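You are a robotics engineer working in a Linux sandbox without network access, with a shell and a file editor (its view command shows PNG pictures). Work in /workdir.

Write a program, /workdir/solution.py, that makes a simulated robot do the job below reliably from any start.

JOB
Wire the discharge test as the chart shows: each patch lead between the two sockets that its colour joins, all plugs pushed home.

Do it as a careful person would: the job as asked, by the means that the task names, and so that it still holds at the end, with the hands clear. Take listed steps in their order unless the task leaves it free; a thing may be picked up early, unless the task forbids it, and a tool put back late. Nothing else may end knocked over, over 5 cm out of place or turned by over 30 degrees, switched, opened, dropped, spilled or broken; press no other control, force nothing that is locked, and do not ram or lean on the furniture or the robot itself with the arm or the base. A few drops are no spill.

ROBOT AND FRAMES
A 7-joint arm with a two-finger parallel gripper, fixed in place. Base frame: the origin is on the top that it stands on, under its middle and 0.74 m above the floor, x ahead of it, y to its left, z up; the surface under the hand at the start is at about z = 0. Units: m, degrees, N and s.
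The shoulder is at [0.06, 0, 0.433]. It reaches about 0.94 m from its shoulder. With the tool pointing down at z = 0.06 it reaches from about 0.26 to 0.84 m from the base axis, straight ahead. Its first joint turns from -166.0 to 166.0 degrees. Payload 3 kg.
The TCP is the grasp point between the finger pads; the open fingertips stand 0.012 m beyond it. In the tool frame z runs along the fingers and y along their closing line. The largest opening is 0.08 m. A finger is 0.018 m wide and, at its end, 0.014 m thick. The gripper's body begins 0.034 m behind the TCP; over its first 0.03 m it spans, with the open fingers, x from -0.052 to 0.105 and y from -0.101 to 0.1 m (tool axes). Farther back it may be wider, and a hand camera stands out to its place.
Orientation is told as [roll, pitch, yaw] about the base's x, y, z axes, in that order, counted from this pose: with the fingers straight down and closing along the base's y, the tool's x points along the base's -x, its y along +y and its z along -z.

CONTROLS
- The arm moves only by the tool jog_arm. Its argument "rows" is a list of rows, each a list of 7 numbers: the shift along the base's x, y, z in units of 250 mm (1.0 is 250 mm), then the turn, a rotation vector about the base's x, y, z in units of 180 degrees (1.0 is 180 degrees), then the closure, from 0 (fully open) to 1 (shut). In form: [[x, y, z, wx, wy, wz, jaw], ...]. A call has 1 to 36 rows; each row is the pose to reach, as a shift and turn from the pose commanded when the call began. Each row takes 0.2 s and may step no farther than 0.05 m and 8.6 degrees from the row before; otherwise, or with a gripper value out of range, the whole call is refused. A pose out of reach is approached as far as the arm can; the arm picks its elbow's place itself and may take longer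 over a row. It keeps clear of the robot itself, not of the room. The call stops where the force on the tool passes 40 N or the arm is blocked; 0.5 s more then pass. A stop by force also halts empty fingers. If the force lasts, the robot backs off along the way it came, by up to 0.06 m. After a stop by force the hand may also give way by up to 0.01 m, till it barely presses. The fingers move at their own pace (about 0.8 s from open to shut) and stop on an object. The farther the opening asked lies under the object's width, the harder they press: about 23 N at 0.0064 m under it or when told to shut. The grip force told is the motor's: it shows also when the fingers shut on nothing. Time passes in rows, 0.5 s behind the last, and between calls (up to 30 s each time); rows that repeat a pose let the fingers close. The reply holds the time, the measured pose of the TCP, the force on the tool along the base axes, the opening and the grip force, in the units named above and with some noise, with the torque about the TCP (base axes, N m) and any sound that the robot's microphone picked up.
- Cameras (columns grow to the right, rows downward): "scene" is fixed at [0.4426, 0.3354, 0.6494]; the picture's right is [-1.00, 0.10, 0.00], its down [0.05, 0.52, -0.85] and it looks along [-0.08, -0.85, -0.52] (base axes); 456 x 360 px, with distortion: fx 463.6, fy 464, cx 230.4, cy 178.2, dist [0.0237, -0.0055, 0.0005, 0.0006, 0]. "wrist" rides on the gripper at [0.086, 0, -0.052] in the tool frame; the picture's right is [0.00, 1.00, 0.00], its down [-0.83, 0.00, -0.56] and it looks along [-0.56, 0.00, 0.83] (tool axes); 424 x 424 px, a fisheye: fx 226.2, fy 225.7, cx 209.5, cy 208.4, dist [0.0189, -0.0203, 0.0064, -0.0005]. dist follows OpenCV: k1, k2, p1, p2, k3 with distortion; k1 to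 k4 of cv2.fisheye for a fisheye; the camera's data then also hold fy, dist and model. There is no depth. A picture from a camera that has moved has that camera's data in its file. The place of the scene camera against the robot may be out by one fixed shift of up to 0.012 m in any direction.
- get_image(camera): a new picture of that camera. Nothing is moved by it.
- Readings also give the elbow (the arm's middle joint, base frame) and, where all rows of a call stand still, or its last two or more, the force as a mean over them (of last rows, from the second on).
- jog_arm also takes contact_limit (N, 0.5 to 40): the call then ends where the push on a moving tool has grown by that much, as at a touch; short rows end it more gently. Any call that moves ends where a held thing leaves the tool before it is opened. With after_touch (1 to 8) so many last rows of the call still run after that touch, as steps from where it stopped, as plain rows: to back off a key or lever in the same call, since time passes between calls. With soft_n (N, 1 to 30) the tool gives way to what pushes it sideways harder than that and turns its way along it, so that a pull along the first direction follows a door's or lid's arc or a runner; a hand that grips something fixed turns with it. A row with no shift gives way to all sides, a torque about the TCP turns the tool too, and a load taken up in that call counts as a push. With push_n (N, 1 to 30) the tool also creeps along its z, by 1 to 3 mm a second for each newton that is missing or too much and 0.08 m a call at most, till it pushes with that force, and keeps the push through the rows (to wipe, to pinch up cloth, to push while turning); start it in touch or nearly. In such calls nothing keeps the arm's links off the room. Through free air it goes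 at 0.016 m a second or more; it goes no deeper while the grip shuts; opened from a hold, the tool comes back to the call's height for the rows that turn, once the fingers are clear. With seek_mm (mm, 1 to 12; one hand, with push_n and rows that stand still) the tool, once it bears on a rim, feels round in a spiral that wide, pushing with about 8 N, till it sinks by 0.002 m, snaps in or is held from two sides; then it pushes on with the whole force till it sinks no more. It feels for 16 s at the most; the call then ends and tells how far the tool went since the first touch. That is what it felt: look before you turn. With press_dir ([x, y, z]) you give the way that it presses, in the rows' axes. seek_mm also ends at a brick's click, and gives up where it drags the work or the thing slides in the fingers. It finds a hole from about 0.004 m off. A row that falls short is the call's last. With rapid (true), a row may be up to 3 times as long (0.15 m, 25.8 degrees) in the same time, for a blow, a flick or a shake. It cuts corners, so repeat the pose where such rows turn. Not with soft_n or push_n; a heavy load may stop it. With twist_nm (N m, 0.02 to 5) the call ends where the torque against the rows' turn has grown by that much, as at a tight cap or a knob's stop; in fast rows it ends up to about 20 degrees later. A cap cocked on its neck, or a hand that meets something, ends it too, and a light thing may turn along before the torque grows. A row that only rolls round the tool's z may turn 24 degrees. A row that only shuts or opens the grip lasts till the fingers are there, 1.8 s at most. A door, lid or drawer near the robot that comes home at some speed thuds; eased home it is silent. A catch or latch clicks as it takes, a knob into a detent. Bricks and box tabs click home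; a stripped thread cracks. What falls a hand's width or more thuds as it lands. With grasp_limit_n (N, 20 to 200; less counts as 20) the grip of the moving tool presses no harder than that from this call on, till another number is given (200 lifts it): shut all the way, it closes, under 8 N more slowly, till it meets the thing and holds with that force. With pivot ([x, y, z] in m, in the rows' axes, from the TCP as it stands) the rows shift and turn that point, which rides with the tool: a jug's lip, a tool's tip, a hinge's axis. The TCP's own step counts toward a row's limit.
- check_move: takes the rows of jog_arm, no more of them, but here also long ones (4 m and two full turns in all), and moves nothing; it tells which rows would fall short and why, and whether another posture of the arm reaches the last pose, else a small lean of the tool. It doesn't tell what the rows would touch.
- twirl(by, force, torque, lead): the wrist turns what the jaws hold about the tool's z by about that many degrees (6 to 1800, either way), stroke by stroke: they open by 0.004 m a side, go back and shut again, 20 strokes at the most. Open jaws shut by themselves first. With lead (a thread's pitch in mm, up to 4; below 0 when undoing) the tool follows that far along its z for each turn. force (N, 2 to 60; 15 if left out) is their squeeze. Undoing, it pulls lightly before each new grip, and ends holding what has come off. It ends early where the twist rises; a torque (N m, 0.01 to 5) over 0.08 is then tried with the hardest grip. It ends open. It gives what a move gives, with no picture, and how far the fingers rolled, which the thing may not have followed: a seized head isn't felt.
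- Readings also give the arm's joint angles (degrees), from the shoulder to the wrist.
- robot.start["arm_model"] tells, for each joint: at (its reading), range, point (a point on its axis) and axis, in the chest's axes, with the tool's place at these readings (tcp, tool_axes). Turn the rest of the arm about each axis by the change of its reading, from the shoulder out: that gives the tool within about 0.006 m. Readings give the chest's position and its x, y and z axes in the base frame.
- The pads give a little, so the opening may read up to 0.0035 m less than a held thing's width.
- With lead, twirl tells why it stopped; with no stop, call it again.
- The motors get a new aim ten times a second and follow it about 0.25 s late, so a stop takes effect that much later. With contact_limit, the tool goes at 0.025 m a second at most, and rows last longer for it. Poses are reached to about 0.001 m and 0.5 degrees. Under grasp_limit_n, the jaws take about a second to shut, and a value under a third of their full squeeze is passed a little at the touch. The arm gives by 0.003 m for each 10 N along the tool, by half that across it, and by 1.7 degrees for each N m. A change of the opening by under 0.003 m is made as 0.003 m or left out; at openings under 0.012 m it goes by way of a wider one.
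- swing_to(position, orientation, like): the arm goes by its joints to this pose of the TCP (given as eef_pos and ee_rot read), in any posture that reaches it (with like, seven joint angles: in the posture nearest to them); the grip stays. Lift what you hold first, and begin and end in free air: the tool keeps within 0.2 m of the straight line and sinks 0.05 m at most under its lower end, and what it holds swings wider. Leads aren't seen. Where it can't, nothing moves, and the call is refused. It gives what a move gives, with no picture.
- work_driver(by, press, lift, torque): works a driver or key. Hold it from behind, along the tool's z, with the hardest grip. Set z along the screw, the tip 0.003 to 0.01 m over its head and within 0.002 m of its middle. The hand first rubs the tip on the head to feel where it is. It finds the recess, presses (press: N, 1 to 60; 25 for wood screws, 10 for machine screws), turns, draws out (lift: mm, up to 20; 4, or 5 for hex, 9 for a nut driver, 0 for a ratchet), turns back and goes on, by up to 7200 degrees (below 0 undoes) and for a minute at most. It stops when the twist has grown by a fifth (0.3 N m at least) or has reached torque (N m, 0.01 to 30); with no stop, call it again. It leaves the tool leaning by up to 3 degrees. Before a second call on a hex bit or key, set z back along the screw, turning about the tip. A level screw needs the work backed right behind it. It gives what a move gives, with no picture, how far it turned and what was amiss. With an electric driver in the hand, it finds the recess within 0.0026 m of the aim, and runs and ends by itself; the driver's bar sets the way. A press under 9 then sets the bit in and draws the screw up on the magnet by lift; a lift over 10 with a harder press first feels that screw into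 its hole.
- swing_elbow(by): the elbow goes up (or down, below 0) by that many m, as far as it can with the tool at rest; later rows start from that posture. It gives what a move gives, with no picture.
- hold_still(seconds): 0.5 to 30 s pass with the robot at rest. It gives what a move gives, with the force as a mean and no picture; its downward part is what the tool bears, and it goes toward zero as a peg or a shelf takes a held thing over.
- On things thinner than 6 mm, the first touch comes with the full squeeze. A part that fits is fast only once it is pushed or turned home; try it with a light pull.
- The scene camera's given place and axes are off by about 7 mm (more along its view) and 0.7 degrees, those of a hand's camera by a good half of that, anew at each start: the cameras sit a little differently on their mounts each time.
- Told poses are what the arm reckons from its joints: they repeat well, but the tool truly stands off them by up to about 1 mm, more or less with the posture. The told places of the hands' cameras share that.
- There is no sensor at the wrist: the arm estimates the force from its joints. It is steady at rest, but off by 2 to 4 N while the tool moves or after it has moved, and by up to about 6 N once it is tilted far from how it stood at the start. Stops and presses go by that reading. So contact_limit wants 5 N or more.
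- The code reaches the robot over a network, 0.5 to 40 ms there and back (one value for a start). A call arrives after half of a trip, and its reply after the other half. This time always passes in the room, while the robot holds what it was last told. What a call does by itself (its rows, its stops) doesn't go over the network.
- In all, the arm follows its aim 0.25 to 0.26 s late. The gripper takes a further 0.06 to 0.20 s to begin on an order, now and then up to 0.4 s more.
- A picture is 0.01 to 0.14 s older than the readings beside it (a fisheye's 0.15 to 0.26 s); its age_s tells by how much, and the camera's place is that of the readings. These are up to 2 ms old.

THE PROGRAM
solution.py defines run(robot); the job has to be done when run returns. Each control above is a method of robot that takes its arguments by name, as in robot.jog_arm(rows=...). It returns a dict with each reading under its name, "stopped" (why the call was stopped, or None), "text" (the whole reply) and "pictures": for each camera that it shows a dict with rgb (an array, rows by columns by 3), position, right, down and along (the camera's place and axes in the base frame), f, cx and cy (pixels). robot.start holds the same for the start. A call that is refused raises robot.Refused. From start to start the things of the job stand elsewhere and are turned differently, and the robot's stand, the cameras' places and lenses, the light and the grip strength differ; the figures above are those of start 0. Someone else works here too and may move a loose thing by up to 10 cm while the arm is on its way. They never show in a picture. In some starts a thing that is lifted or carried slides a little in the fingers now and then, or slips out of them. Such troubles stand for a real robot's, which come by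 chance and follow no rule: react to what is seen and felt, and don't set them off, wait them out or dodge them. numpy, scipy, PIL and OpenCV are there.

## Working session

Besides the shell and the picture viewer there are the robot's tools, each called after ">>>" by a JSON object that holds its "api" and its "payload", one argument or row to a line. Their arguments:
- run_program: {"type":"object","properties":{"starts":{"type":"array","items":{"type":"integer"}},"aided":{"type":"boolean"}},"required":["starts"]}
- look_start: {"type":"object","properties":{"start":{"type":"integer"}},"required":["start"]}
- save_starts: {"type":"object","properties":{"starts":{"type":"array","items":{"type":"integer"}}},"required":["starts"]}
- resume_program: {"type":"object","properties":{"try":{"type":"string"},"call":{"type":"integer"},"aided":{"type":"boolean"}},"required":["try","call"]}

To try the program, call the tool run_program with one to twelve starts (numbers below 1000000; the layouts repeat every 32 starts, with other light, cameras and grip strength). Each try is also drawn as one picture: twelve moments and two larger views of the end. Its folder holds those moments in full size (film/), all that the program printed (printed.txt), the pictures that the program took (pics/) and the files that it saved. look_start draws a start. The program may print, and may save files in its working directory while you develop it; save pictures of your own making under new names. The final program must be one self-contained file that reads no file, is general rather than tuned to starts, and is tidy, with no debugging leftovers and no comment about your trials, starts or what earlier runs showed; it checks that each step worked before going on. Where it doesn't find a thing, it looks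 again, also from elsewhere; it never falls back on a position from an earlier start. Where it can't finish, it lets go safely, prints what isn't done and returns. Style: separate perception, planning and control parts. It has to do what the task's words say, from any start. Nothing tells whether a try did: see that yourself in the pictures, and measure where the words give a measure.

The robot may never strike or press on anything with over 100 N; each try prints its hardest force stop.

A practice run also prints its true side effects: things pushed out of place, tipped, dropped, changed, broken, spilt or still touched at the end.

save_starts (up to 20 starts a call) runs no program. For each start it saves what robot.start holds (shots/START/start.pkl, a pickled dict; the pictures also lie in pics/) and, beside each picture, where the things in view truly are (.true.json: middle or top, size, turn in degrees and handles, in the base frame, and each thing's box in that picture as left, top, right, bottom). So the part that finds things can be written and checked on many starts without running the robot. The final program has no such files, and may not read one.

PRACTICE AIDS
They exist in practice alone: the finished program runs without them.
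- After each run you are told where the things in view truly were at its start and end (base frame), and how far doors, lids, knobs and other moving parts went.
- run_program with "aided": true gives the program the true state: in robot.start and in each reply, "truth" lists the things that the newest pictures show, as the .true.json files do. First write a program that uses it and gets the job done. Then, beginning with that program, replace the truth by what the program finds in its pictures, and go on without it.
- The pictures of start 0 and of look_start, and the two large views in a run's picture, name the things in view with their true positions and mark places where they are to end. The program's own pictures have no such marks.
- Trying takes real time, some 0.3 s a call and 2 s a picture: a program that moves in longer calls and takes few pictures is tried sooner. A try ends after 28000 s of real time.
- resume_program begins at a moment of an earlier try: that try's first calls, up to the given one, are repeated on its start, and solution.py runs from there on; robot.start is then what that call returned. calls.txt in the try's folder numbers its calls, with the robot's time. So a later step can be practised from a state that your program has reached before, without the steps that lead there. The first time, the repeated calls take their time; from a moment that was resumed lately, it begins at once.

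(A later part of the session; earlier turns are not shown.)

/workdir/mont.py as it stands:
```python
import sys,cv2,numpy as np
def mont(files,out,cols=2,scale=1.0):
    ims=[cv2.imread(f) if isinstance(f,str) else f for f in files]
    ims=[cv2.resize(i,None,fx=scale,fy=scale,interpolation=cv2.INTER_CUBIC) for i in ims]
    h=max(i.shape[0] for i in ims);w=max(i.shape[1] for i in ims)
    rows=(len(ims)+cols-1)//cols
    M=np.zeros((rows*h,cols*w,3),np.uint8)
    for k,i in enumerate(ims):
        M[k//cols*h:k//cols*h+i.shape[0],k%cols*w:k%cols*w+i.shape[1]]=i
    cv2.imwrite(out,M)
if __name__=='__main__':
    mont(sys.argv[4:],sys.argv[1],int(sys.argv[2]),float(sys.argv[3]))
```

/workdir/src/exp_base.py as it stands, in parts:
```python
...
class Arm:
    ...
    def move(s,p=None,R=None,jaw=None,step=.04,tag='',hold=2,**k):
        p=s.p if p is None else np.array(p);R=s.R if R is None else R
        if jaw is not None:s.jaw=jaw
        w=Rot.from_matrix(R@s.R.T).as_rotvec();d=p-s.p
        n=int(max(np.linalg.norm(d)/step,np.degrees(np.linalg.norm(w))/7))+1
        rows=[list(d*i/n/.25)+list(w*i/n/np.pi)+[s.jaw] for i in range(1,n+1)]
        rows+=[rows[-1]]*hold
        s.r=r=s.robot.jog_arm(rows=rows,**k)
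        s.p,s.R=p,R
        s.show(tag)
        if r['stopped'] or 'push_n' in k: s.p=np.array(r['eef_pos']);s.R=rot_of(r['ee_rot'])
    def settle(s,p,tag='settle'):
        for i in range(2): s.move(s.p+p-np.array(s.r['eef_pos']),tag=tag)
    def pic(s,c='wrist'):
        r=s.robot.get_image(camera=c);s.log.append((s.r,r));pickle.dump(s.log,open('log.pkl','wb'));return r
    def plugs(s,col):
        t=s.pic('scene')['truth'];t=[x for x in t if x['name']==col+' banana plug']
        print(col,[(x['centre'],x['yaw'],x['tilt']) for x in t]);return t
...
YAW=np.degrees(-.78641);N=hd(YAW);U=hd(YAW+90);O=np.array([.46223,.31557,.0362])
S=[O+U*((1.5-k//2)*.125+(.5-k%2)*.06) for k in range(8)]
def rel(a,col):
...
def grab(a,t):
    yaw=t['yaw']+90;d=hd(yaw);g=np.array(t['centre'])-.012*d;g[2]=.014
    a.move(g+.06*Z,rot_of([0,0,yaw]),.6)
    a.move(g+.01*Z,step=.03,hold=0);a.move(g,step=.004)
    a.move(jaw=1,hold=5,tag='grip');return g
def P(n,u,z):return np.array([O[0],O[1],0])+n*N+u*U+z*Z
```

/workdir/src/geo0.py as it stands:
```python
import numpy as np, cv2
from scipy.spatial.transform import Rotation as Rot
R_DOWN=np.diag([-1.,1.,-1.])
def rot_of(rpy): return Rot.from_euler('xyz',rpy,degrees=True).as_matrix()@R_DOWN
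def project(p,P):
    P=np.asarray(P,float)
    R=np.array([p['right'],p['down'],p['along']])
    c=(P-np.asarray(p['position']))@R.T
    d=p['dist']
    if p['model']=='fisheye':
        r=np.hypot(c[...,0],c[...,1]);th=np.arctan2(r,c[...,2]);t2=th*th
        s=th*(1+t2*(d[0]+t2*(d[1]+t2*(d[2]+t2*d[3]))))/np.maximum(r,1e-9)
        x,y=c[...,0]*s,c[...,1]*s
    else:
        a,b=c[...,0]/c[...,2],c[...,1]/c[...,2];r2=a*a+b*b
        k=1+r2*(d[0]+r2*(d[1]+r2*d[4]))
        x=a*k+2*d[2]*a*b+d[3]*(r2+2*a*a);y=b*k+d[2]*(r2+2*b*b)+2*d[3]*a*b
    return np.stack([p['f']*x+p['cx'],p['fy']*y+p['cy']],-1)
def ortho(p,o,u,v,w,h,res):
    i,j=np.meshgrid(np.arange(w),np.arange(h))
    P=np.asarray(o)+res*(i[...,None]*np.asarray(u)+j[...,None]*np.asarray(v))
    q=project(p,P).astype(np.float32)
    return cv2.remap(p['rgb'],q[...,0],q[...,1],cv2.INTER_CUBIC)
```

```bash
cd /workdir; head -42 runs/007_start10/printed.txt | cut -c1-900; f=($(ls runs/007_start10/pics/*_scene.png)); w=($(ls runs/007_start10/pics/*_wrist.png)); python3 mont.py v/a.png 4 1 ${f[5]} ${f[8]} ${f[14]} ${f[18]} ${w[2]} ${w[3]} ${f[24]} ${f[26]} ${f[28]} ${f[31]} ${f[33]} ${w[5]}
```

```text
{'stopped': None, 'text': 'would fall short: row 1 (row 1: the arm is stretched; short by 0.174 m and 12.0 degrees; no clear posture reaches the last pose from here)', 'would fall short': 'row 1 (row 1: the arm is stretched; short by 0.174 m and 12.0 degrees; no clear posture reaches the last pose from here)', 'truth': [{'name': 'red patch lead', 'centre': [0.281, 0.347, 0.003], 'corners': [[0.305, 0.278, 0.007], [0.351, 0.323, 0.007], [0.264, 0.393, 0.002], [0.232, 0.361, 0.002]], 'top_z': 0.007}, {'name': 'red banana plug', 'centre': [0.373, 0.3, 0.007], 'size': [0.013, 0.013, 0.05], 'yaw': -135.0, 'tilt': 90, 'foot_top_z':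 [0.0, 0.013]}, {'name': 'red banana plug', 'centre': [0.328, 0.255, 0.007], 'size': [0.013, 0.013, 0.05], 'yaw': -135.0, 'tilt': 90, 'foot_top_z': [0.0, 0.013]}, {'name': 'yellow patch lead', 'centre': [0.436, 0.487, 0.003], 'corners': [[0.503, 0.457, 0.007], [0.427
{'stopped': None, 'text': 'would fall short: row 1 (row 1: joint 6 at its end (1 is at the shoulder); short by 0.017 m and 2.0 degrees; no clear posture reaches the last pose from here; it does with the tool turned by [-11.0, 11.0, 0.0] degrees about the base axes)', 'would fall short': 'row 1 (row 1: joint 6 at its end (1 is at the shoulder); short by 0.017 m and 2.0 degrees; no clear posture reaches the last pose from here; it does with the tool turned by [-11.0, 11.0, 0.0] degrees about the base axes)', 'truth': [{'name': 'red patch lead', 'centre': [0.281, 0.347, 0.003], 'corners': [[0.305, 0.278, 0.007], [0.351, 0.323, 0.007], [0.264, 0.393, 0.002], [0.232, 0.361, 0.002]], 'top_z': 0.007}, {'name': 'red banana plug', 'centre': [0.373, 0.3, 0.007], 'size': [0.013, 0.013, 0.05], 'yaw': -135.0, 'tilt': 90, 'foot_top_z': [0.0, 0.013]}, {'name': 'red banana plug', 'centre': [0.328, 0.255
{'stopped': None, 'text': 'would fall short: row 3 (row 3: joint 7 at its end (1 is at the shoulder); short by 0.0 m and 22.0 degrees; another posture of the arm reaches the last pose)', 'would fall short': 'row 3 (row 3: joint 7 at its end (1 is at the shoulder); short by 0.0 m and 22.0 degrees; another posture of the arm reaches the last pose)', 'truth': [{'name': 'red patch lead', 'centre': [0.281, 0.347, 0.003], 'corners': [[0.305, 0.278, 0.007], [0.351, 0.323, 0.007], [0.264, 0.393, 0.002], [0.232, 0.361, 0.002]], 'top_z': 0.007}, {'name': 'red banana plug', 'centre': [0.373, 0.3, 0.007], 'size': [0.013, 0.013, 0.05], 'yaw':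 -135.0, 'tilt': 90, 'foot_top_z': [0.0, 0.013]}, {'name': 'red banana plug', 'centre': [0.328, 0.255, 0.007], 'size': [0.013, 0.013, 0.05], 'yaw': -135.0, 'tilt': 90, 'foot_top_z': [0.0, 0.013]}, {'name': 'yellow patch lead', 'centre': [0.436, 0.487, 0.003], 'co
blue [([0.436, 0.379, 0.007], -142.0, 90), ([0.385, 0.339, 0.007], -142.0, 90)]
    blue tcp [-0.132 -0.121  0.299] [(-0.063, 0.026, 0.007, -7, 90), (-0.071, -0.038, 0.007, -7, 90)]
    blue tcp [-0.083 -0.037  0.044] [(-0.063, 0.026, 0.007, -7, 90), (-0.071, -0.037, 0.036, 0, 90)]
    blue tcp [-0.083 -0.067  0.045] [(-0.062, 0.025, 0.007, 4, 90), (-0.071, -0.066, 0.037, 0, 90)]
    blue tcp [-0.083 -0.097  0.045] [(-0.062, 0.023, 0.007, 15, 90), (-0.071, -0.096, 0.037, 0, 90)]
    blue tcp [-0.083 -0.126  0.044] [(-0.062, 0.022, 0.007, 26, 90), (-0.071, -0.126, 0.037, 0, 90)]
    blue tcp [-0.083 -0.156  0.045] [(-0.063, 0.02, 0.007, 36, 90), (-0.072, -0.156, 0.037, 0, 90)]
    blue tcp [-0.083 -0.187  0.044] [(-0.067, 0.011, 0.007, 46, 90), (-0.071, -0.187, 0.036, 0, 90)]
    blue tcp [-0.083 -0.217  0.044] [(-0.075, -0.011, 0.007, 50, 88), (-0.071, -0.216, 0.037, 0, 90)]
    blue tcp [-0.083 -0.244  0.044] [(-0.086, -0.036, 0.007, 52, 88), (-0.071, -0.245, 0.037, 0, 90)]
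    blue tcp [-0.083 -0.184  0.044] [(-0.087, -0.04, 0.007, 39, 89), (-0.071, -0.184, 0.036, 0, 90)]
    blue tcp [-0.083 -0.124  0.044] [(-0.089, -0.04, 0.007, 24, 90), (-0.072, -0.124, 0.037, 0, 90)]
    blue tcp [-0.083 -0.064  0.045] [(-0.089, -0.039, 0.007, -7, 90), (-0.071, -0.064, 0.037, 0, 90)]
    blue tcp [-0.082 -0.034  0.044] [(-0.087, -0.038, 0.007, -31, 90), (-0.071, -0.034, 0.036, 0, 90)]
    blue tcp [-0.118 -0.033  0.044] [(-0.087, -0.038, 0.007, -31, 90), (-0.106, -0.033, 0.036, 0, 90)]
    blue tcp [-0.152 -0.034  0.044] [(-0.092, -0.036, 0.007, -29, 90), (-0.14, -0.034, 0.036, 0, 90)]
    blue tcp [-0.188 -0.034  0.044] [(-0.102, -0.035, 0.007, -32, 90), (-0.177, -0.033, 0.036, 0, 90)]
    blue tcp [-0.223 -0.034  0.044] [(-0.131, -0.025, 0.007, -30, 90), (-0.211, -0.034, 0.036, 0, 90)]
    blue tcp [-0.083 -0.034  0.114] [(-0.102, -0.023, 0.007, -31, 90), (-0.072, -0.032, 0.019, 7, 92)]
yellow [([0.524, 0.433, 0.007], -140.0, 90), ([0.475, 0.391, 0.007], -140.0, 90)]
 t 50.4 err [2.8 1.7 0.1] [-0.1, 0.3, 39.8] F [0.59, 0.41, -2.22] w 0.0282 0.1 q7 27.0 []
 t 51.6 err [2.6 2.6 1.2] [0.0, 0.2, 39.8] F [-1.3, 1.0, -1.5] w 0.0282 0.0 q7 27.6 []
 t 53.4 err [2.3 1.9 0.2] [-0.1, 0.3, 39.8] F [0.0, 0.8, -2.37] w 0.0282 0.1 q7 27.7 []
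pinch t 55.8 err [2.3 1.9 0.3] [-0.1, 0.3, 39.8] F [0.24, 0.58, -2.2] w 0.0028 30.7 q7 27.7 []
    yellow tcp [-0.279  0.111  0.023] [(-0.128, 0.136, 0.007, -2, 90), (-0.134, 0.066, 0.007, -2, 90)]
    yellow tcp [-0.238  0.111  0.063] [(-0.105, 0.136, 0.007, -9, 90), (-0.116, 0.063, 0.007, 4, 90)]
    yellow tcp [-0.238  0.111  0.113] [(-0.119, 0.136, 0.013, -4, 62), (-0.126, 0.065, 0.013, -4, 61)]
    yellow tcp [-0.238  0.111  0.163] [(-0.167, 0.141, 0.021, -5, 33), (-0.177, 0.066, 0.022, -6, 31)]
    yellow tcp [-0.238  0.111  0.213] [(-0.245, 0.144, 0.053, -4, 7), (-0.223, 0.071, 0.055, -3, 7)]
    yellow tcp [-0.238  0.111  0.243] [(-0.237, 0.143, 0.082, -5, 3), (-0.245, 0.073, 0.084, -5, 3)]
 t 69.5 err [2.3 2.3 0.4] [0.1, 0.0, 44.7] F [-0.74, 0.11, -2.23] w 0.0028 30.8 q7 7.3 []
    yellow tcp [-0.09  -0.017  0.23 ] [(-0.051, 0.024, 0.076, 1, 14), (-0.052, -0.047, 0.076, 1, 13)]
    yellow tcp [-0.09   0.123  0.23 ] [(-0.094, 0.154, 0.069, 0, 3), (-0.094, 0.083, 0.071, 0, 3)]
    yellow tcp [-0.09   0.123  0.18 ] [(-0.091, 0.16, 0.025, 0, 7), (-0.092, 0.081, 0.025, 0, 5)]
    yellow tcp [-0.13   0.123  0.14 ] [(-0.084, 0.161, 0.023, 5, 24), (-0.085, 0.078, 0.023, -4, 22)]
    yellow tcp [-0.18   0.123  0.1  ] [(-0.095, 0.163, 0.024, 0, 16), (-0.097, 0.074, 0.023, 2, 22)]
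    yellow tcp [-0.22   0.123  0.05 ] [(-0.076, 0.161, 0.008, 1, 77), (-0.078, 0.076, 0.008, -1, 79)]
    yellow tcp [-0.25   0.123  0.016] [(-0.102, 0.161, 0.007, 1, 87), (-0.104, 0.078, 0.007, 0, 90)]
    yellow tcp [-0.16   0.003  0.2  ] [(-0.102, 0.161, 0.007, 1, 88), (-0.104, 0.078, 0.007, 0, 90)]
```

View /workdir/v/a.png

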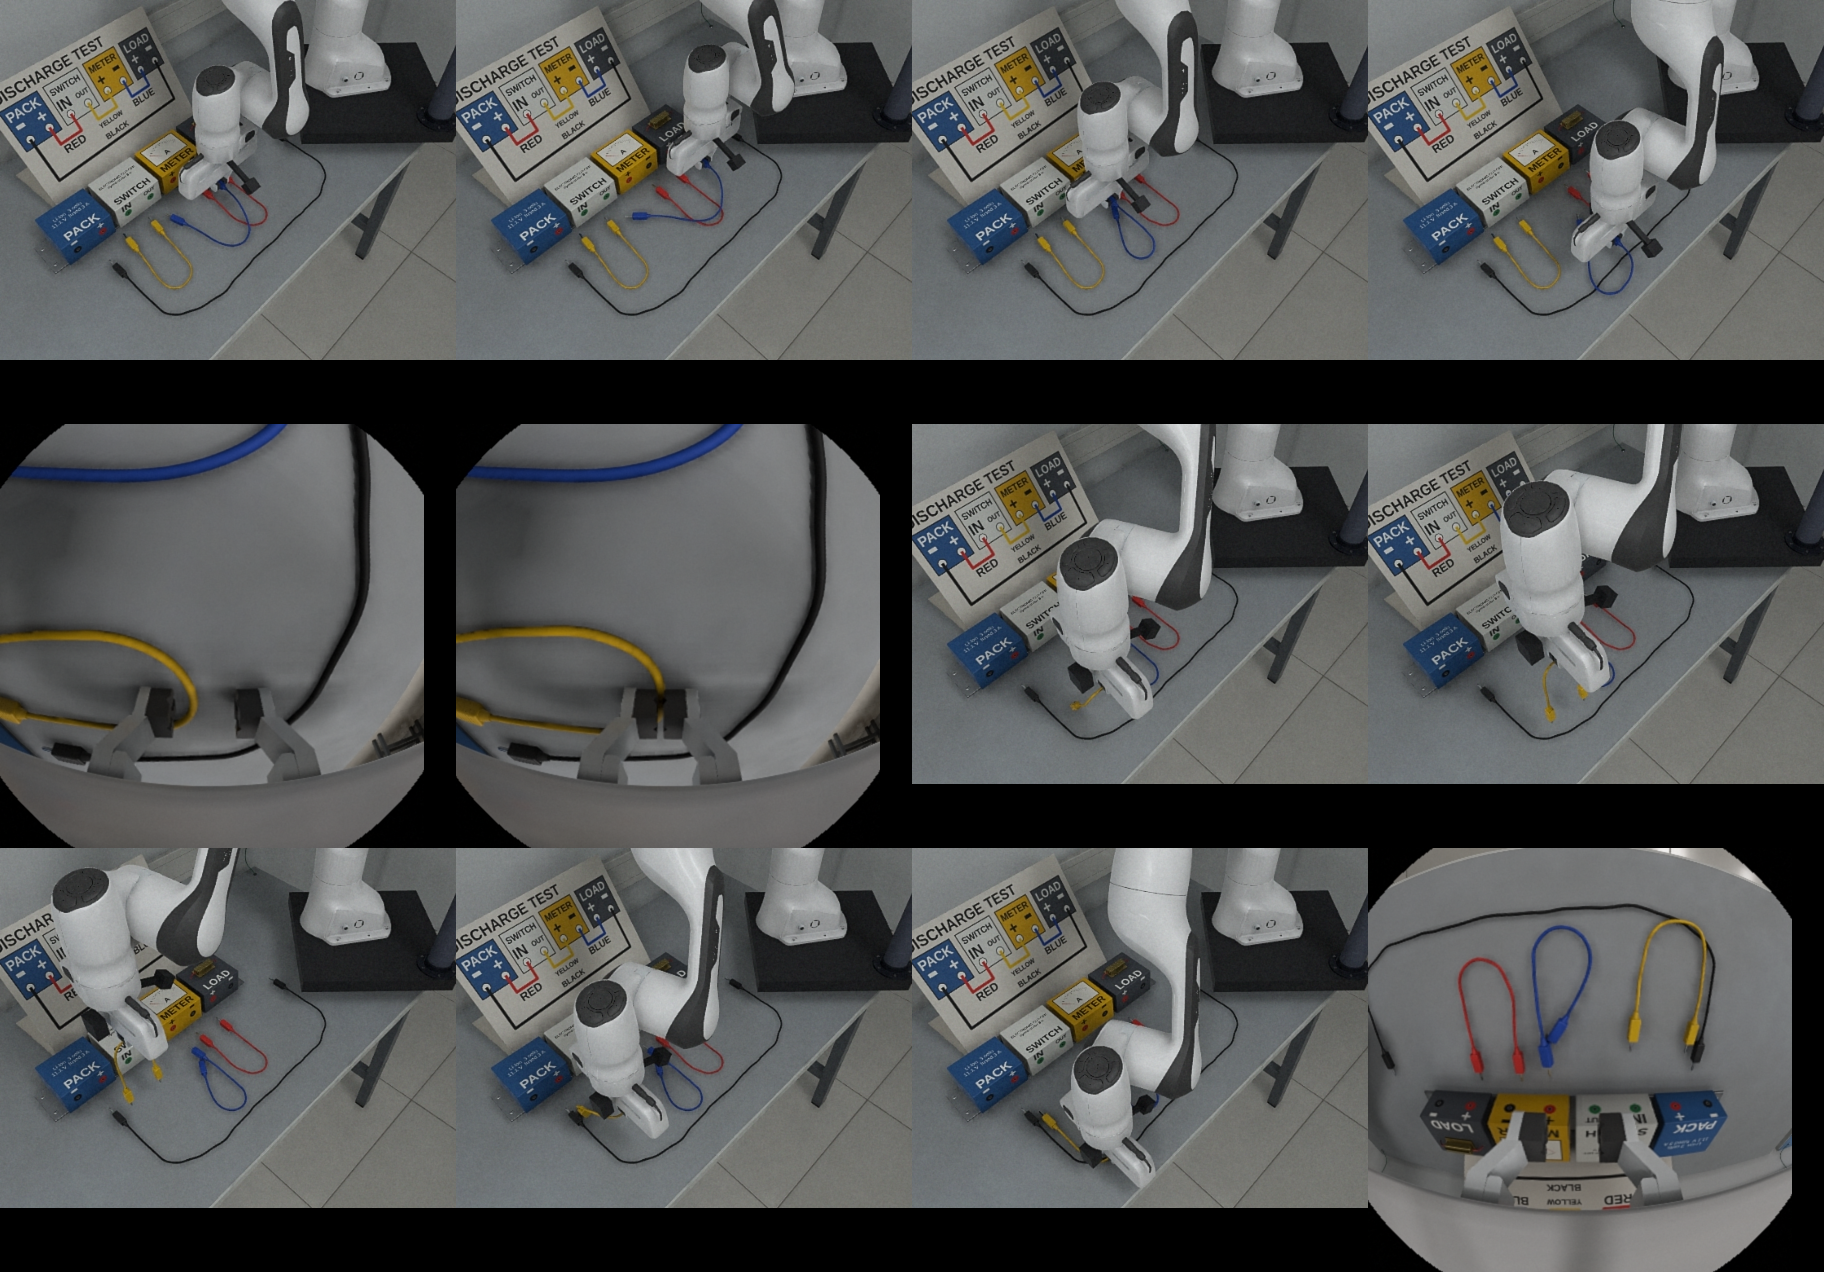

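```bash
cd /workdir; sed -i "s/if r\['stopped'\] or 'push_n' in k:/if r['stopped'] or 'push_n' in k or 'short' in r['text']:/" src/exp_base.py; cat src/geo0.py src/exp_base.py > solution.py; cat >> solution.py <<'E'
def run(robot):
    a=Arm(robot);sh=a.show
    R0=rot_of([0,0,YAW])
    def at(t=''):
        e=np.array(a.r['eef_pos'])-O;F=np.array(a.r.get('mean force',a.r['force']));print(t,'at',np.round([e@N,e@U,a.r['eef_pos'][2]],4),'F',np.round([F@N,F@U,F[2]],1),a.r['grip_width'],[l for l in a.r['text'].split('\n')[14:]])
    def probe(p,tag):
        p0=a.p.copy();F0=np.array(a.r['force']);n=int(np.linalg.norm(p-p0)/.002)
        for i in range(1,n+1):
            a.move(p0+(p-p0)*i/n,hold=0)
            if np.linalg.norm(np.array(a.r['force'])-F0)>6:break
        at(tag);a.move(p0)
    a.show=lambda t:0
    a.move(P(-.04,-.19,.06),R0,.8);a.move(P(-.04,-.19,.036));probe(P(-.04,-.19,.015),'block down')
    a.move(P(-.064,-.19,.036));a.move(P(-.064,-.19,.016));probe(P(-.02,-.19,.016),'fwd at .016')
    a.move(P(-.064,-.19,.028));a.move(P(-.04,-.19,.028));probe(P(-.016,-.19,.028),'fwd at .028')
    a.move(P(-.064,-.19,.1));a.move(P(-.08,.02,.1),rot_of([0,0,YAW+180]));a.move(P(-.08,.02,.04));probe(P(-.08,.02,.026),'camera down');a.move(P(-.08,.02,.1))
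    t=a.plugs('red')[0];grab(a,t);a.move(a.p+.03*Z,R0)
    home=S[5]-.0175*N+.0075*Z
    for dy,dz in ((1,0),(1.5,0),(2,0),(2.7,0),(-1.5,0),(-2.3,0),(0,1.5),(0,2.3),(0,-1.5),(0,-2.3)):
        o=(dy*U+dz*Z)/1000
        a.move(home-.023*N+o);a.settle(home-.023*N+o);at('off %s %s'%(dy,dz));a.move(a.p+.008*N,step=.002);at('     ');a.move(a.p-.008*N,step=.004)
    a.move(home-.023*N+.003*U+.002*Z);at('pre');a.pic()
    a.move(push_n=12,seek_mm=6,press_dir=list(N),hold=1);at('seek');print(a.r['text']);rel(a,'red')
    a.move(jaw=.7);a.move(a.p-.029*N,step=.01);at('back');a.move(jaw=1-.0075/.08,hold=5);at('closed');a.pic()
    for i in range(9):
        a.move(a.p+.003*N,step=.001,hold=1);at('push');rel(a,'red')
        if 'snap' in a.r['text'] or a.r['stopped']:break
    a.pic();a.move(np.array(a.r['eef_pos'])-.002*N);a.move(jaw=.7);a.move(a.p+.05*Z);a.pic();rel(a,'red')
E
```

```text
(no output)
```

>>> {"api": "run_program", "payload": {
  "starts": [10],
  "aided": true
}}

```text
start 10: the program ran to its end; ended at 166 s after 136 calls; force stops 1, the hardest at 40 N; side effects: none; picture: runs/008_start10/film.png
truly, at the start (base frame, m): red patch lead middle [0.281, 0.347, 0.003]; red banana plug middle [0.373, 0.3, 0.007], turned -135.0 degrees; red banana plug middle [0.328, 0.255, 0.007], turned -135.0 degrees; yellow patch lead middle [0.436, 0.487, 0.003]; yellow banana plug middle [0.524, 0.433, 0.007], turned -140.0 degrees; yellow banana plug middle [0.475, 0.391, 0.007], turned -140.0 degrees; blue patch lead middle [0.351, 0.437, 0.003]; blue banana plug middle [0.436, 0.379, 0.007], turned -142.0 degrees; blue banana plug middle [0.385, 0.339, 0.007], turned -142.0 degrees; black patch lead middle [0.254, 0.414, 0.002];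 black banana plug middle [0.193, 0.121, 0.007], turned -133.0 degrees; black banana plug middle [0.541, 0.494, 0.007], turned -133.0 degrees; wiring chart middle [0.61, 0.148, 0.133], turned -131.0 degrees
truly, at the end (base frame, m): red patch lead middle [0.297, 0.341, 0.003]; red banana plug middle [0.377, 0.268, 0.007], turned -148.0 degrees; red banana plug middle [0.328, 0.254, 0.007], turned -136.0 degrees; yellow patch lead middle [0.436, 0.487, 0.003]; yellow banana plug middle [0.524, 0.433, 0.007], turned -140.0 degrees; yellow banana plug middle [0.475, 0.391, 0.007], turned -140.0 degrees; blue patch lead middle [0.351, 0.437, 0.003]; blue banana plug middle [0.436, 0.379, 0.007], turned -142.0 degrees; blue banana plug middle [0.385, 0.339, 0.007], turned -142.0 degrees; black patch lead middle [0.254, 0.414, 0.002]; black banana plug middle [0.193, 0.121, 0.007], turned -133.0 degrees; black banana plug middle [0.541, 0.494, 0.007], turned -133.0 degrees; wiring chart middle [0.61, 0.148, 0.133], turned -131.0 degrees
462] F [-1.8  0.9 -1.9] 0.0118 []
seek at [-0.0352 -0.0916  0.0519] F [-8.5  0.7 -1.8] 0.0118 ['stops so far: 1, the hardest at 40 N']
t: 142.1
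eef_pos: [0.3725, 0.2758, 0.0519]
ee_rot: [0.1, 0.3, -44.8]
force: [-2.8, 8.8, -1.7]
mean force: [-5.53, 6.51, -1.83]
moment: [0.09, 0.27, 0.17]
grip_width: 0.0118
grip_force: 31.1
joint angles: [43.3, 35.3, 0.8, 145.0, 13.6, -0.4, 75.1]
elbow: [0.241, 0.1721, 0.6432]
joints allow a turn about the tool's z of: [90.0, -350.0]
the tool went since the first touch: [-0.0003, -0.0025, 0.006]
chest position: [-0.0001, -0.0, 0.4329]
chest axes: [[1.0, 0.0, 0.0], [0.0, 1.0, 0.0], [0.0, 0.0, 1.0]]
stops so far: 1, the hardest at 40 N
    red tcp [-0.035 -0.092  0.052] [(-0.024, -0.091, 0.033, 0, 83), (-0.051, -0.139, 0.007, 0, 90)]
back at [-0.0613 -0.0926  0.0519] F [-1.2  0.6 -1.6] 0.0239 []
closed at [-0.0613 -0.0926  0.0518] F [-1.1  0.4 -1.6] 0.0077 []
push at [-0.0581 -0.0921  0.0517] F [-1.3  0.1 -1. ] 0.0077 []
    red tcp [-0.058 -0.092  0.052] [(-0.027, -0.094, 0.007, -13, 90), (-0.051, -0.139, 0.007, -1, 90)]
push at [-0.0553 -0.0921  0.0516] F [-1.3  0.6 -0.9] 0.0077 []
    red tcp [-0.055 -0.092  0.052] [(-0.027, -0.094, 0.007, -13, 90), (-0.051, -0.139, 0.007, -1, 90)]
push at [-0.0524 -0.0918  0.0517] F [-3.   1.4 -2. ] 0.0077 []
    red tcp [-0.052 -0.092  0.052] [(-0.027, -0.094, 0.007, -13, 90), (-0.051, -0.139, 0.007, -1, 90)]
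push at [-0.0491 -0.0925  0.0518] F [-2.3 -0.2 -0.3] 0.0077 []
    red tcp [-0.049 -0.092  0.052] [(-0.027, -0.094, 0.007, -13, 90), (-0.051, -0.139, 0.007, -1, 90)]
push at [-0.0461 -0.0925  0.0516] F [-0.6  0.1 -0.2] 0.0077 []
    red tcp [-0.046 -0.092  0.052] [(-0.027, -0.094, 0.007, -13, 90), (-0.051, -0.139, 0.007, -1, 90)]
push at [-0.0434 -0.0926  0.0512] F [-0.6  1.1 -1. ] 0.0077 []
    red tcp [-0.043 -0.093  0.051] [(-0.027, -0.094, 0.007, -13, 90), (-0.051, -0.139, 0.007, -1, 90)]
push at [-0.0404 -0.0925  0.0514] F [-0.2  0.6  0. ] 0.0077 []
    red tcp [-0.04  -0.093  0.051] [(-0.027, -0.094, 0.007, -13, 90), (-0.051, -0.139, 0.007, -1, 90)]
push at [-0.0373 -0.0925  0.0514] F [-0.   1.  -2.3] 0.0077 []
    red tcp [-0.037 -0.093  0.051] [(-0.027, -0.094, 0.007, -13, 90), (-0.051, -0.139, 0.007, -1, 90)]
push at [-0.0346 -0.0925  0.0514] F [-0.8 -0.1 -0.8] 0.0077 []
    red tcp [-0.035 -0.093  0.051] [(-0.027, -0.094, 0.007, -13, 90), (-0.051, -0.139, 0.007, -1, 90)]
    red tcp [-0.034 -0.093  0.101] [(-0.027, -0.094, 0.007, -13, 90), (-0.051, -0.139, 0.007, -1, 90)]
```

```bash
cd /workdir; cat runs/008_start10/printed.txt | cut -c1-260
```

```text
block down at [-0.0399 -0.1894  0.0231] F [ 0.4 -0.2  9. ] 0.0164 []
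fwd at .016 at [-0.0503 -0.1904  0.0157] F [-7.3 -1.5 -0.1] 0.0164 []
fwd at .028 at [-0.0167 -0.1901  0.028 ] F [-1.3 -0.4 -2. ] 0.0164 []
camera down at [-0.0809  0.0201  0.026 ] F [-1.8 -1.5 -1.3] 0.0164 []
red [([0.373, 0.3, 0.007], -135.0, 90), ([0.328, 0.255, 0.007], -135.0, 90)]
off 1 0 at [-0.0403 -0.0918  0.0436] F [-1.6  0.8 -1.3] 0.0118 []
      at [-0.0368 -0.0917  0.0434] F [-12.3   1.4   0.5] 0.0118 []
off 1.5 0 at [-0.0407 -0.0908  0.0442] F [-0.6  0.2 -0.8] 0.0118 []
      at [-0.0366 -0.0915  0.0441] F [-10.4  -0.8   0. ] 0.0118 []
off 2 0 at [-0.0402 -0.0908  0.0438] F [-1.  -0.4 -1.1] 0.0118 []
      at [-0.0366 -0.0908  0.0438] F [-10.9  -0.4  -1.8] 0.0118 []
off 2.7 0 at [-0.0408 -0.0897  0.044 ] F [-1.4  0.1 -1.8] 0.0118 []
      at [-0.0366 -0.0896  0.0437] F [-10.6  -1.4  -1.2] 0.0118 []
off -1.5 0 at [-0.0406 -0.0942  0.0434] F [-1.5  0.7 -1.7] 0.0118 []
      at [-0.0366 -0.094   0.0435] F [-10.2   0.7   0.1] 0.0118 []
off -2.3 0 at [-0.0404 -0.0947  0.0433] F [ 0.   0.4 -1.3] 0.0118 []
      at [-0.0366 -0.0957  0.0439] F [-12.9  -0.9   0.2] 0.0118 []
off 0 1.5 at [-0.0404 -0.0925  0.0454] F [-2.1  0.5 -1.1] 0.0118 []
      at [-0.0367 -0.0925  0.0455] F [-11.8   1.3  -0.9] 0.0118 []
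off 0 2.3 at [-0.0411 -0.0932  0.0461] F [-0.9  0.4 -1.2] 0.0118 []
      at [-0.037  -0.0932  0.0459] F [-10.7  -0.2  -0.8] 0.0118 []
off 0 -1.5 at [-0.0402 -0.0926  0.0422] F [-0.8 -0.7 -1.5] 0.0118 []
      at [-0.0369 -0.0927  0.042 ] F [-11.4  -1.6  -1.4] 0.0118 []
off 0 -2.3 at [-0.0408 -0.093   0.0414] F [-1.2  0.2 -2. ] 0.0118 []
      at [-0.0366 -0.0932  0.0414] F [-10.8  -0.5  -0.8] 0.0118 []
pre at [-0.0406 -0.0895  0.0462] F [-1.8  0.9 -1.9] 0.0118 []
seek at [-0.0352 -0.0916  0.0519] F [-8.5  0.7 -1.8] 0.0118 ['stops so far: 1, the hardest at 40 N']
t: 142.1
eef_pos: [0.3725, 0.2758, 0.0519]
ee_rot: [0.1, 0.3, -44.8]
force: [-2.8, 8.8, -1.7]
mean force: [-5.53, 6.51, -1.83]
moment: [0.09, 0.27, 0.17]
grip_width: 0.0118
grip_force: 31.1
joint angles: [43.3, 35.3, 0.8, 145.0, 13.6, -0.4, 75.1]
elbow: [0.241, 0.1721, 0.6432]
joints allow a turn about the tool's z of: [90.0, -350.0]
the tool went since the first touch: [-0.0003, -0.0025, 0.006]
chest position: [-0.0001, -0.0, 0.4329]
chest axes: [[1.0, 0.0, 0.0], [0.0, 1.0, 0.0], [0.0, 0.0, 1.0]]
stops so far: 1, the hardest at 40 N
    red tcp [-0.035 -0.092  0.052] [(-0.024, -0.091, 0.033, 0, 83), (-0.051, -0.139, 0.007, 0, 90)]
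back at [-0.0613 -0.0926  0.0519] F [-1.2  0.6 -1.6] 0.0239 []
closed at [-0.0613 -0.0926  0.0518] F [-1.1  0.4 -1.6] 0.0077 []
push at [-0.0581 -0.0921  0.0517] F [-1.3  0.1 -1. ] 0.0077 []
    red tcp [-0.058 -0.092  0.052] [(-0.027, -0.094, 0.007, -13, 90), (-0.051, -0.139, 0.007, -1, 90)]
push at [-0.0553 -0.0921  0.0516] F [-1.3  0.6 -0.9] 0.0077 []
    red tcp [-0.055 -0.092  0.052] [(-0.027, -0.094, 0.007, -13, 90), (-0.051, -0.139, 0.007, -1, 90)]
push at [-0.0524 -0.0918  0.0517] F [-3.   1.4 -2. ] 0.0077 []
    red tcp [-0.052 -0.092  0.052] [(-0.027, -0.094, 0.007, -13, 90), (-0.051, -0.139, 0.007, -1, 90)]
push at [-0.0491 -0.0925  0.0518] F [-2.3 -0.2 -0.3] 0.0077 []
    red tcp [-0.049 -0.092  0.052] [(-0.027, -0.094, 0.007, -13, 90), (-0.051, -0.139, 0.007, -1, 90)]
push at [-0.0461 -0.0925  0.0516] F [-0.6  0.1 -0.2] 0.0077 []
    red tcp [-0.046 -0.092  0.052] [(-0.027, -0.094, 0.007, -13, 90), (-0.051, -0.139, 0.007, -1, 90)]
push at [-0.0434 -0.0926  0.0512] F [-0.6  1.1 -1. ] 0.0077 []
    red tcp [-0.043 -0.093  0.051] [(-0.027, -0.094, 0.007, -13, 90), (-0.051, -0.139, 0.007, -1, 90)]
push at [-0.0404 -0.0925  0.0514] F [-0.2  0.6  0. ] 0.0077 []
    red tcp [-0.04  -0.093  0.051] [(-0.027, -0.094, 0.007, -13, 90), (-0.051, -0.139, 0.007, -1, 90)]
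push at [-0.0373 -0.0925  0.0514] F [-0.   1.  -2.3] 0.0077 []
    red tcp [-0.037 -0.093  0.051] [(-0.027, -0.094, 0.007, -13, 90), (-0.051, -0.139, 0.007, -1, 90)]
push at [-0.0346 -0.0925  0.0514] F [-0.8 -0.1 -0.8] 0.0077 []
    red tcp [-0.035 -0.093  0.051] [(-0.027, -0.094, 0.007, -13, 90), (-0.051, -0.139, 0.007, -1, 90)]
    red tcp [-0.034 -0.093  0.101] [(-0.027, -0.094, 0.007, -13, 90), (-0.051, -0.139, 0.007, -1, 90)]
```

```bash
cd /workdir; ls; ls src runs v shots/0; cat src/geo0.py src/exp_base.py
```

```text
mont.py
pics
runs
shots
solution.py
src
start0
t_ba.py
t_gap.py
t_hand.py
t_plug.py
t_rail.py
v
runs:
002_start1
003_start10
004_start10
005_start10
006_start10
007_start10
008_start10

shots/0:
pics
start.pkl

src:
exp_base.py
geo0.py

v:
a.png
b.png
rails.pkl
x10.pkl
import numpy as np, cv2
from scipy.spatial.transform import Rotation as Rot
R_DOWN=np.diag([-1.,1.,-1.])
def rot_of(rpy): return Rot.from_euler('xyz',rpy,degrees=True).as_matrix()@R_DOWN
def project(p,P):
    P=np.asarray(P,float)
    R=np.array([p['right'],p['down'],p['along']])
    c=(P-np.asarray(p['position']))@R.T
    d=p['dist']
    if p['model']=='fisheye':
        r=np.hypot(c[...,0],c[...,1]);th=np.arctan2(r,c[...,2]);t2=th*th
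        s=th*(1+t2*(d[0]+t2*(d[1]+t2*(d[2]+t2*d[3]))))/np.maximum(r,1e-9)
        x,y=c[...,0]*s,c[...,1]*s
    else:
        a,b=c[...,0]/c[...,2],c[...,1]/c[...,2];r2=a*a+b*b
        k=1+r2*(d[0]+r2*(d[1]+r2*d[4]))
        x=a*k+2*d[2]*a*b+d[3]*(r2+2*a*a);y=b*k+d[2]*(r2+2*b*b)+2*d[3]*a*b
    return np.stack([p['f']*x+p['cx'],p['fy']*y+p['cy']],-1)
def ortho(p,o,u,v,w,h,res):
    i,j=np.meshgrid(np.arange(w),np.arange(h))
    P=np.asarray(o)+res*(i[...,None]*np.asarray(u)+j[...,None]*np.asarray(v))
    q=project(p,P).astype(np.float32)
    return cv2.remap(p['rgb'],q[...,0],q[...,1],cv2.INTER_CUBIC)
import pickle,time
Z=np.array([0,0,1.])
class Arm:
    def __init__(s,robot):
        s.robot=robot;s.r=robot.start;s.p=np.array(s.r['eef_pos']);s.R=rot_of(s.r['ee_rot']);s.jaw=0;s.log=[]
    def show(s,tag=''):
        r=s.r;print(tag,'t',r['t'],'err',np.round((np.array(r['eef_pos'])-s.p)*1000,1),r['ee_rot'],'F',r.get('mean force',r['force']),'w',r['grip_width'],r['grip_force'],'q7',r['joint angles'][6],[l for l in r['text'].split('\n') if l.split(':')[0] not in ('t','eef_pos','ee_rot','force','mean force','moment','grip_width','grip_force','joint angles','elbow','chest position','chest axes',"joints allow a turn about the tool's z of")])
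    def move(s,p=None,R=None,jaw=None,step=.04,tag='',hold=2,**k):
        p=s.p if p is None else np.array(p);R=s.R if R is None else R
        if jaw is not None:s.jaw=jaw
        w=Rot.from_matrix(R@s.R.T).as_rotvec();d=p-s.p
        n=int(max(np.linalg.norm(d)/step,np.degrees(np.linalg.norm(w))/7))+1
        rows=[list(d*i/n/.25)+list(w*i/n/np.pi)+[s.jaw] for i in range(1,n+1)]
        rows+=[rows[-1]]*hold
        s.r=r=s.robot.jog_arm(rows=rows,**k)
        s.p,s.R=p,R
        s.show(tag)
        if r['stopped'] or 'push_n' in k or 'short' in r['text']: s.p=np.array(r['eef_pos']);s.R=rot_of(r['ee_rot'])
    def settle(s,p,tag='settle'):
        for i in range(2): s.move(s.p+p-np.array(s.r['eef_pos']),tag=tag)
    def pic(s,c='wrist'):
        r=s.robot.get_image(camera=c);s.log.append((s.r,r));pickle.dump(s.log,open('log.pkl','wb'));return r
    def plugs(s,col):
        t=s.pic('scene')['truth'];t=[x for x in t if x['name']==col+' banana plug']
        print(col,[(x['centre'],x['yaw'],x['tilt']) for x in t]);return t
def hd(deg):return np.array([np.cos(np.radians(deg)),np.sin(np.radians(deg)),0])
YAW=np.degrees(-.78641);N=hd(YAW);U=hd(YAW+90);O=np.array([.46223,.31557,.0362])
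S=[O+U*((1.5-k//2)*.125+(.5-k%2)*.06) for k in range(8)]
def rel(a,col):
    t=a.robot.get_image(camera='scene')
    a.log.append((a.r,t))
    out=[]
    for x in t['truth']:
        if x['name']==col+' banana plug':
            e=np.array(x['centre'])-O;out.append((round(e@N,3).item(),round(e@U,3).item(),x['centre'][2],round((x['yaw']+90-YAW+180)%360-180),x['tilt']))
    e=np.array(a.r['eef_pos'])-O
    print('   ',col,'tcp',np.round([e@N,e@U,a.r['eef_pos'][2]],3),out)
def grab(a,t):
    yaw=t['yaw']+90;d=hd(yaw);g=np.array(t['centre'])-.012*d;g[2]=.014
    a.move(g+.06*Z,rot_of([0,0,yaw]),.6)
    a.move(g+.01*Z,step=.03,hold=0);a.move(g,step=.004)
    a.move(jaw=1,hold=5,tag='grip');return g
def P(n,u,z):return np.array([O[0],O[1],0])+n*N+u*U+z*Z
```

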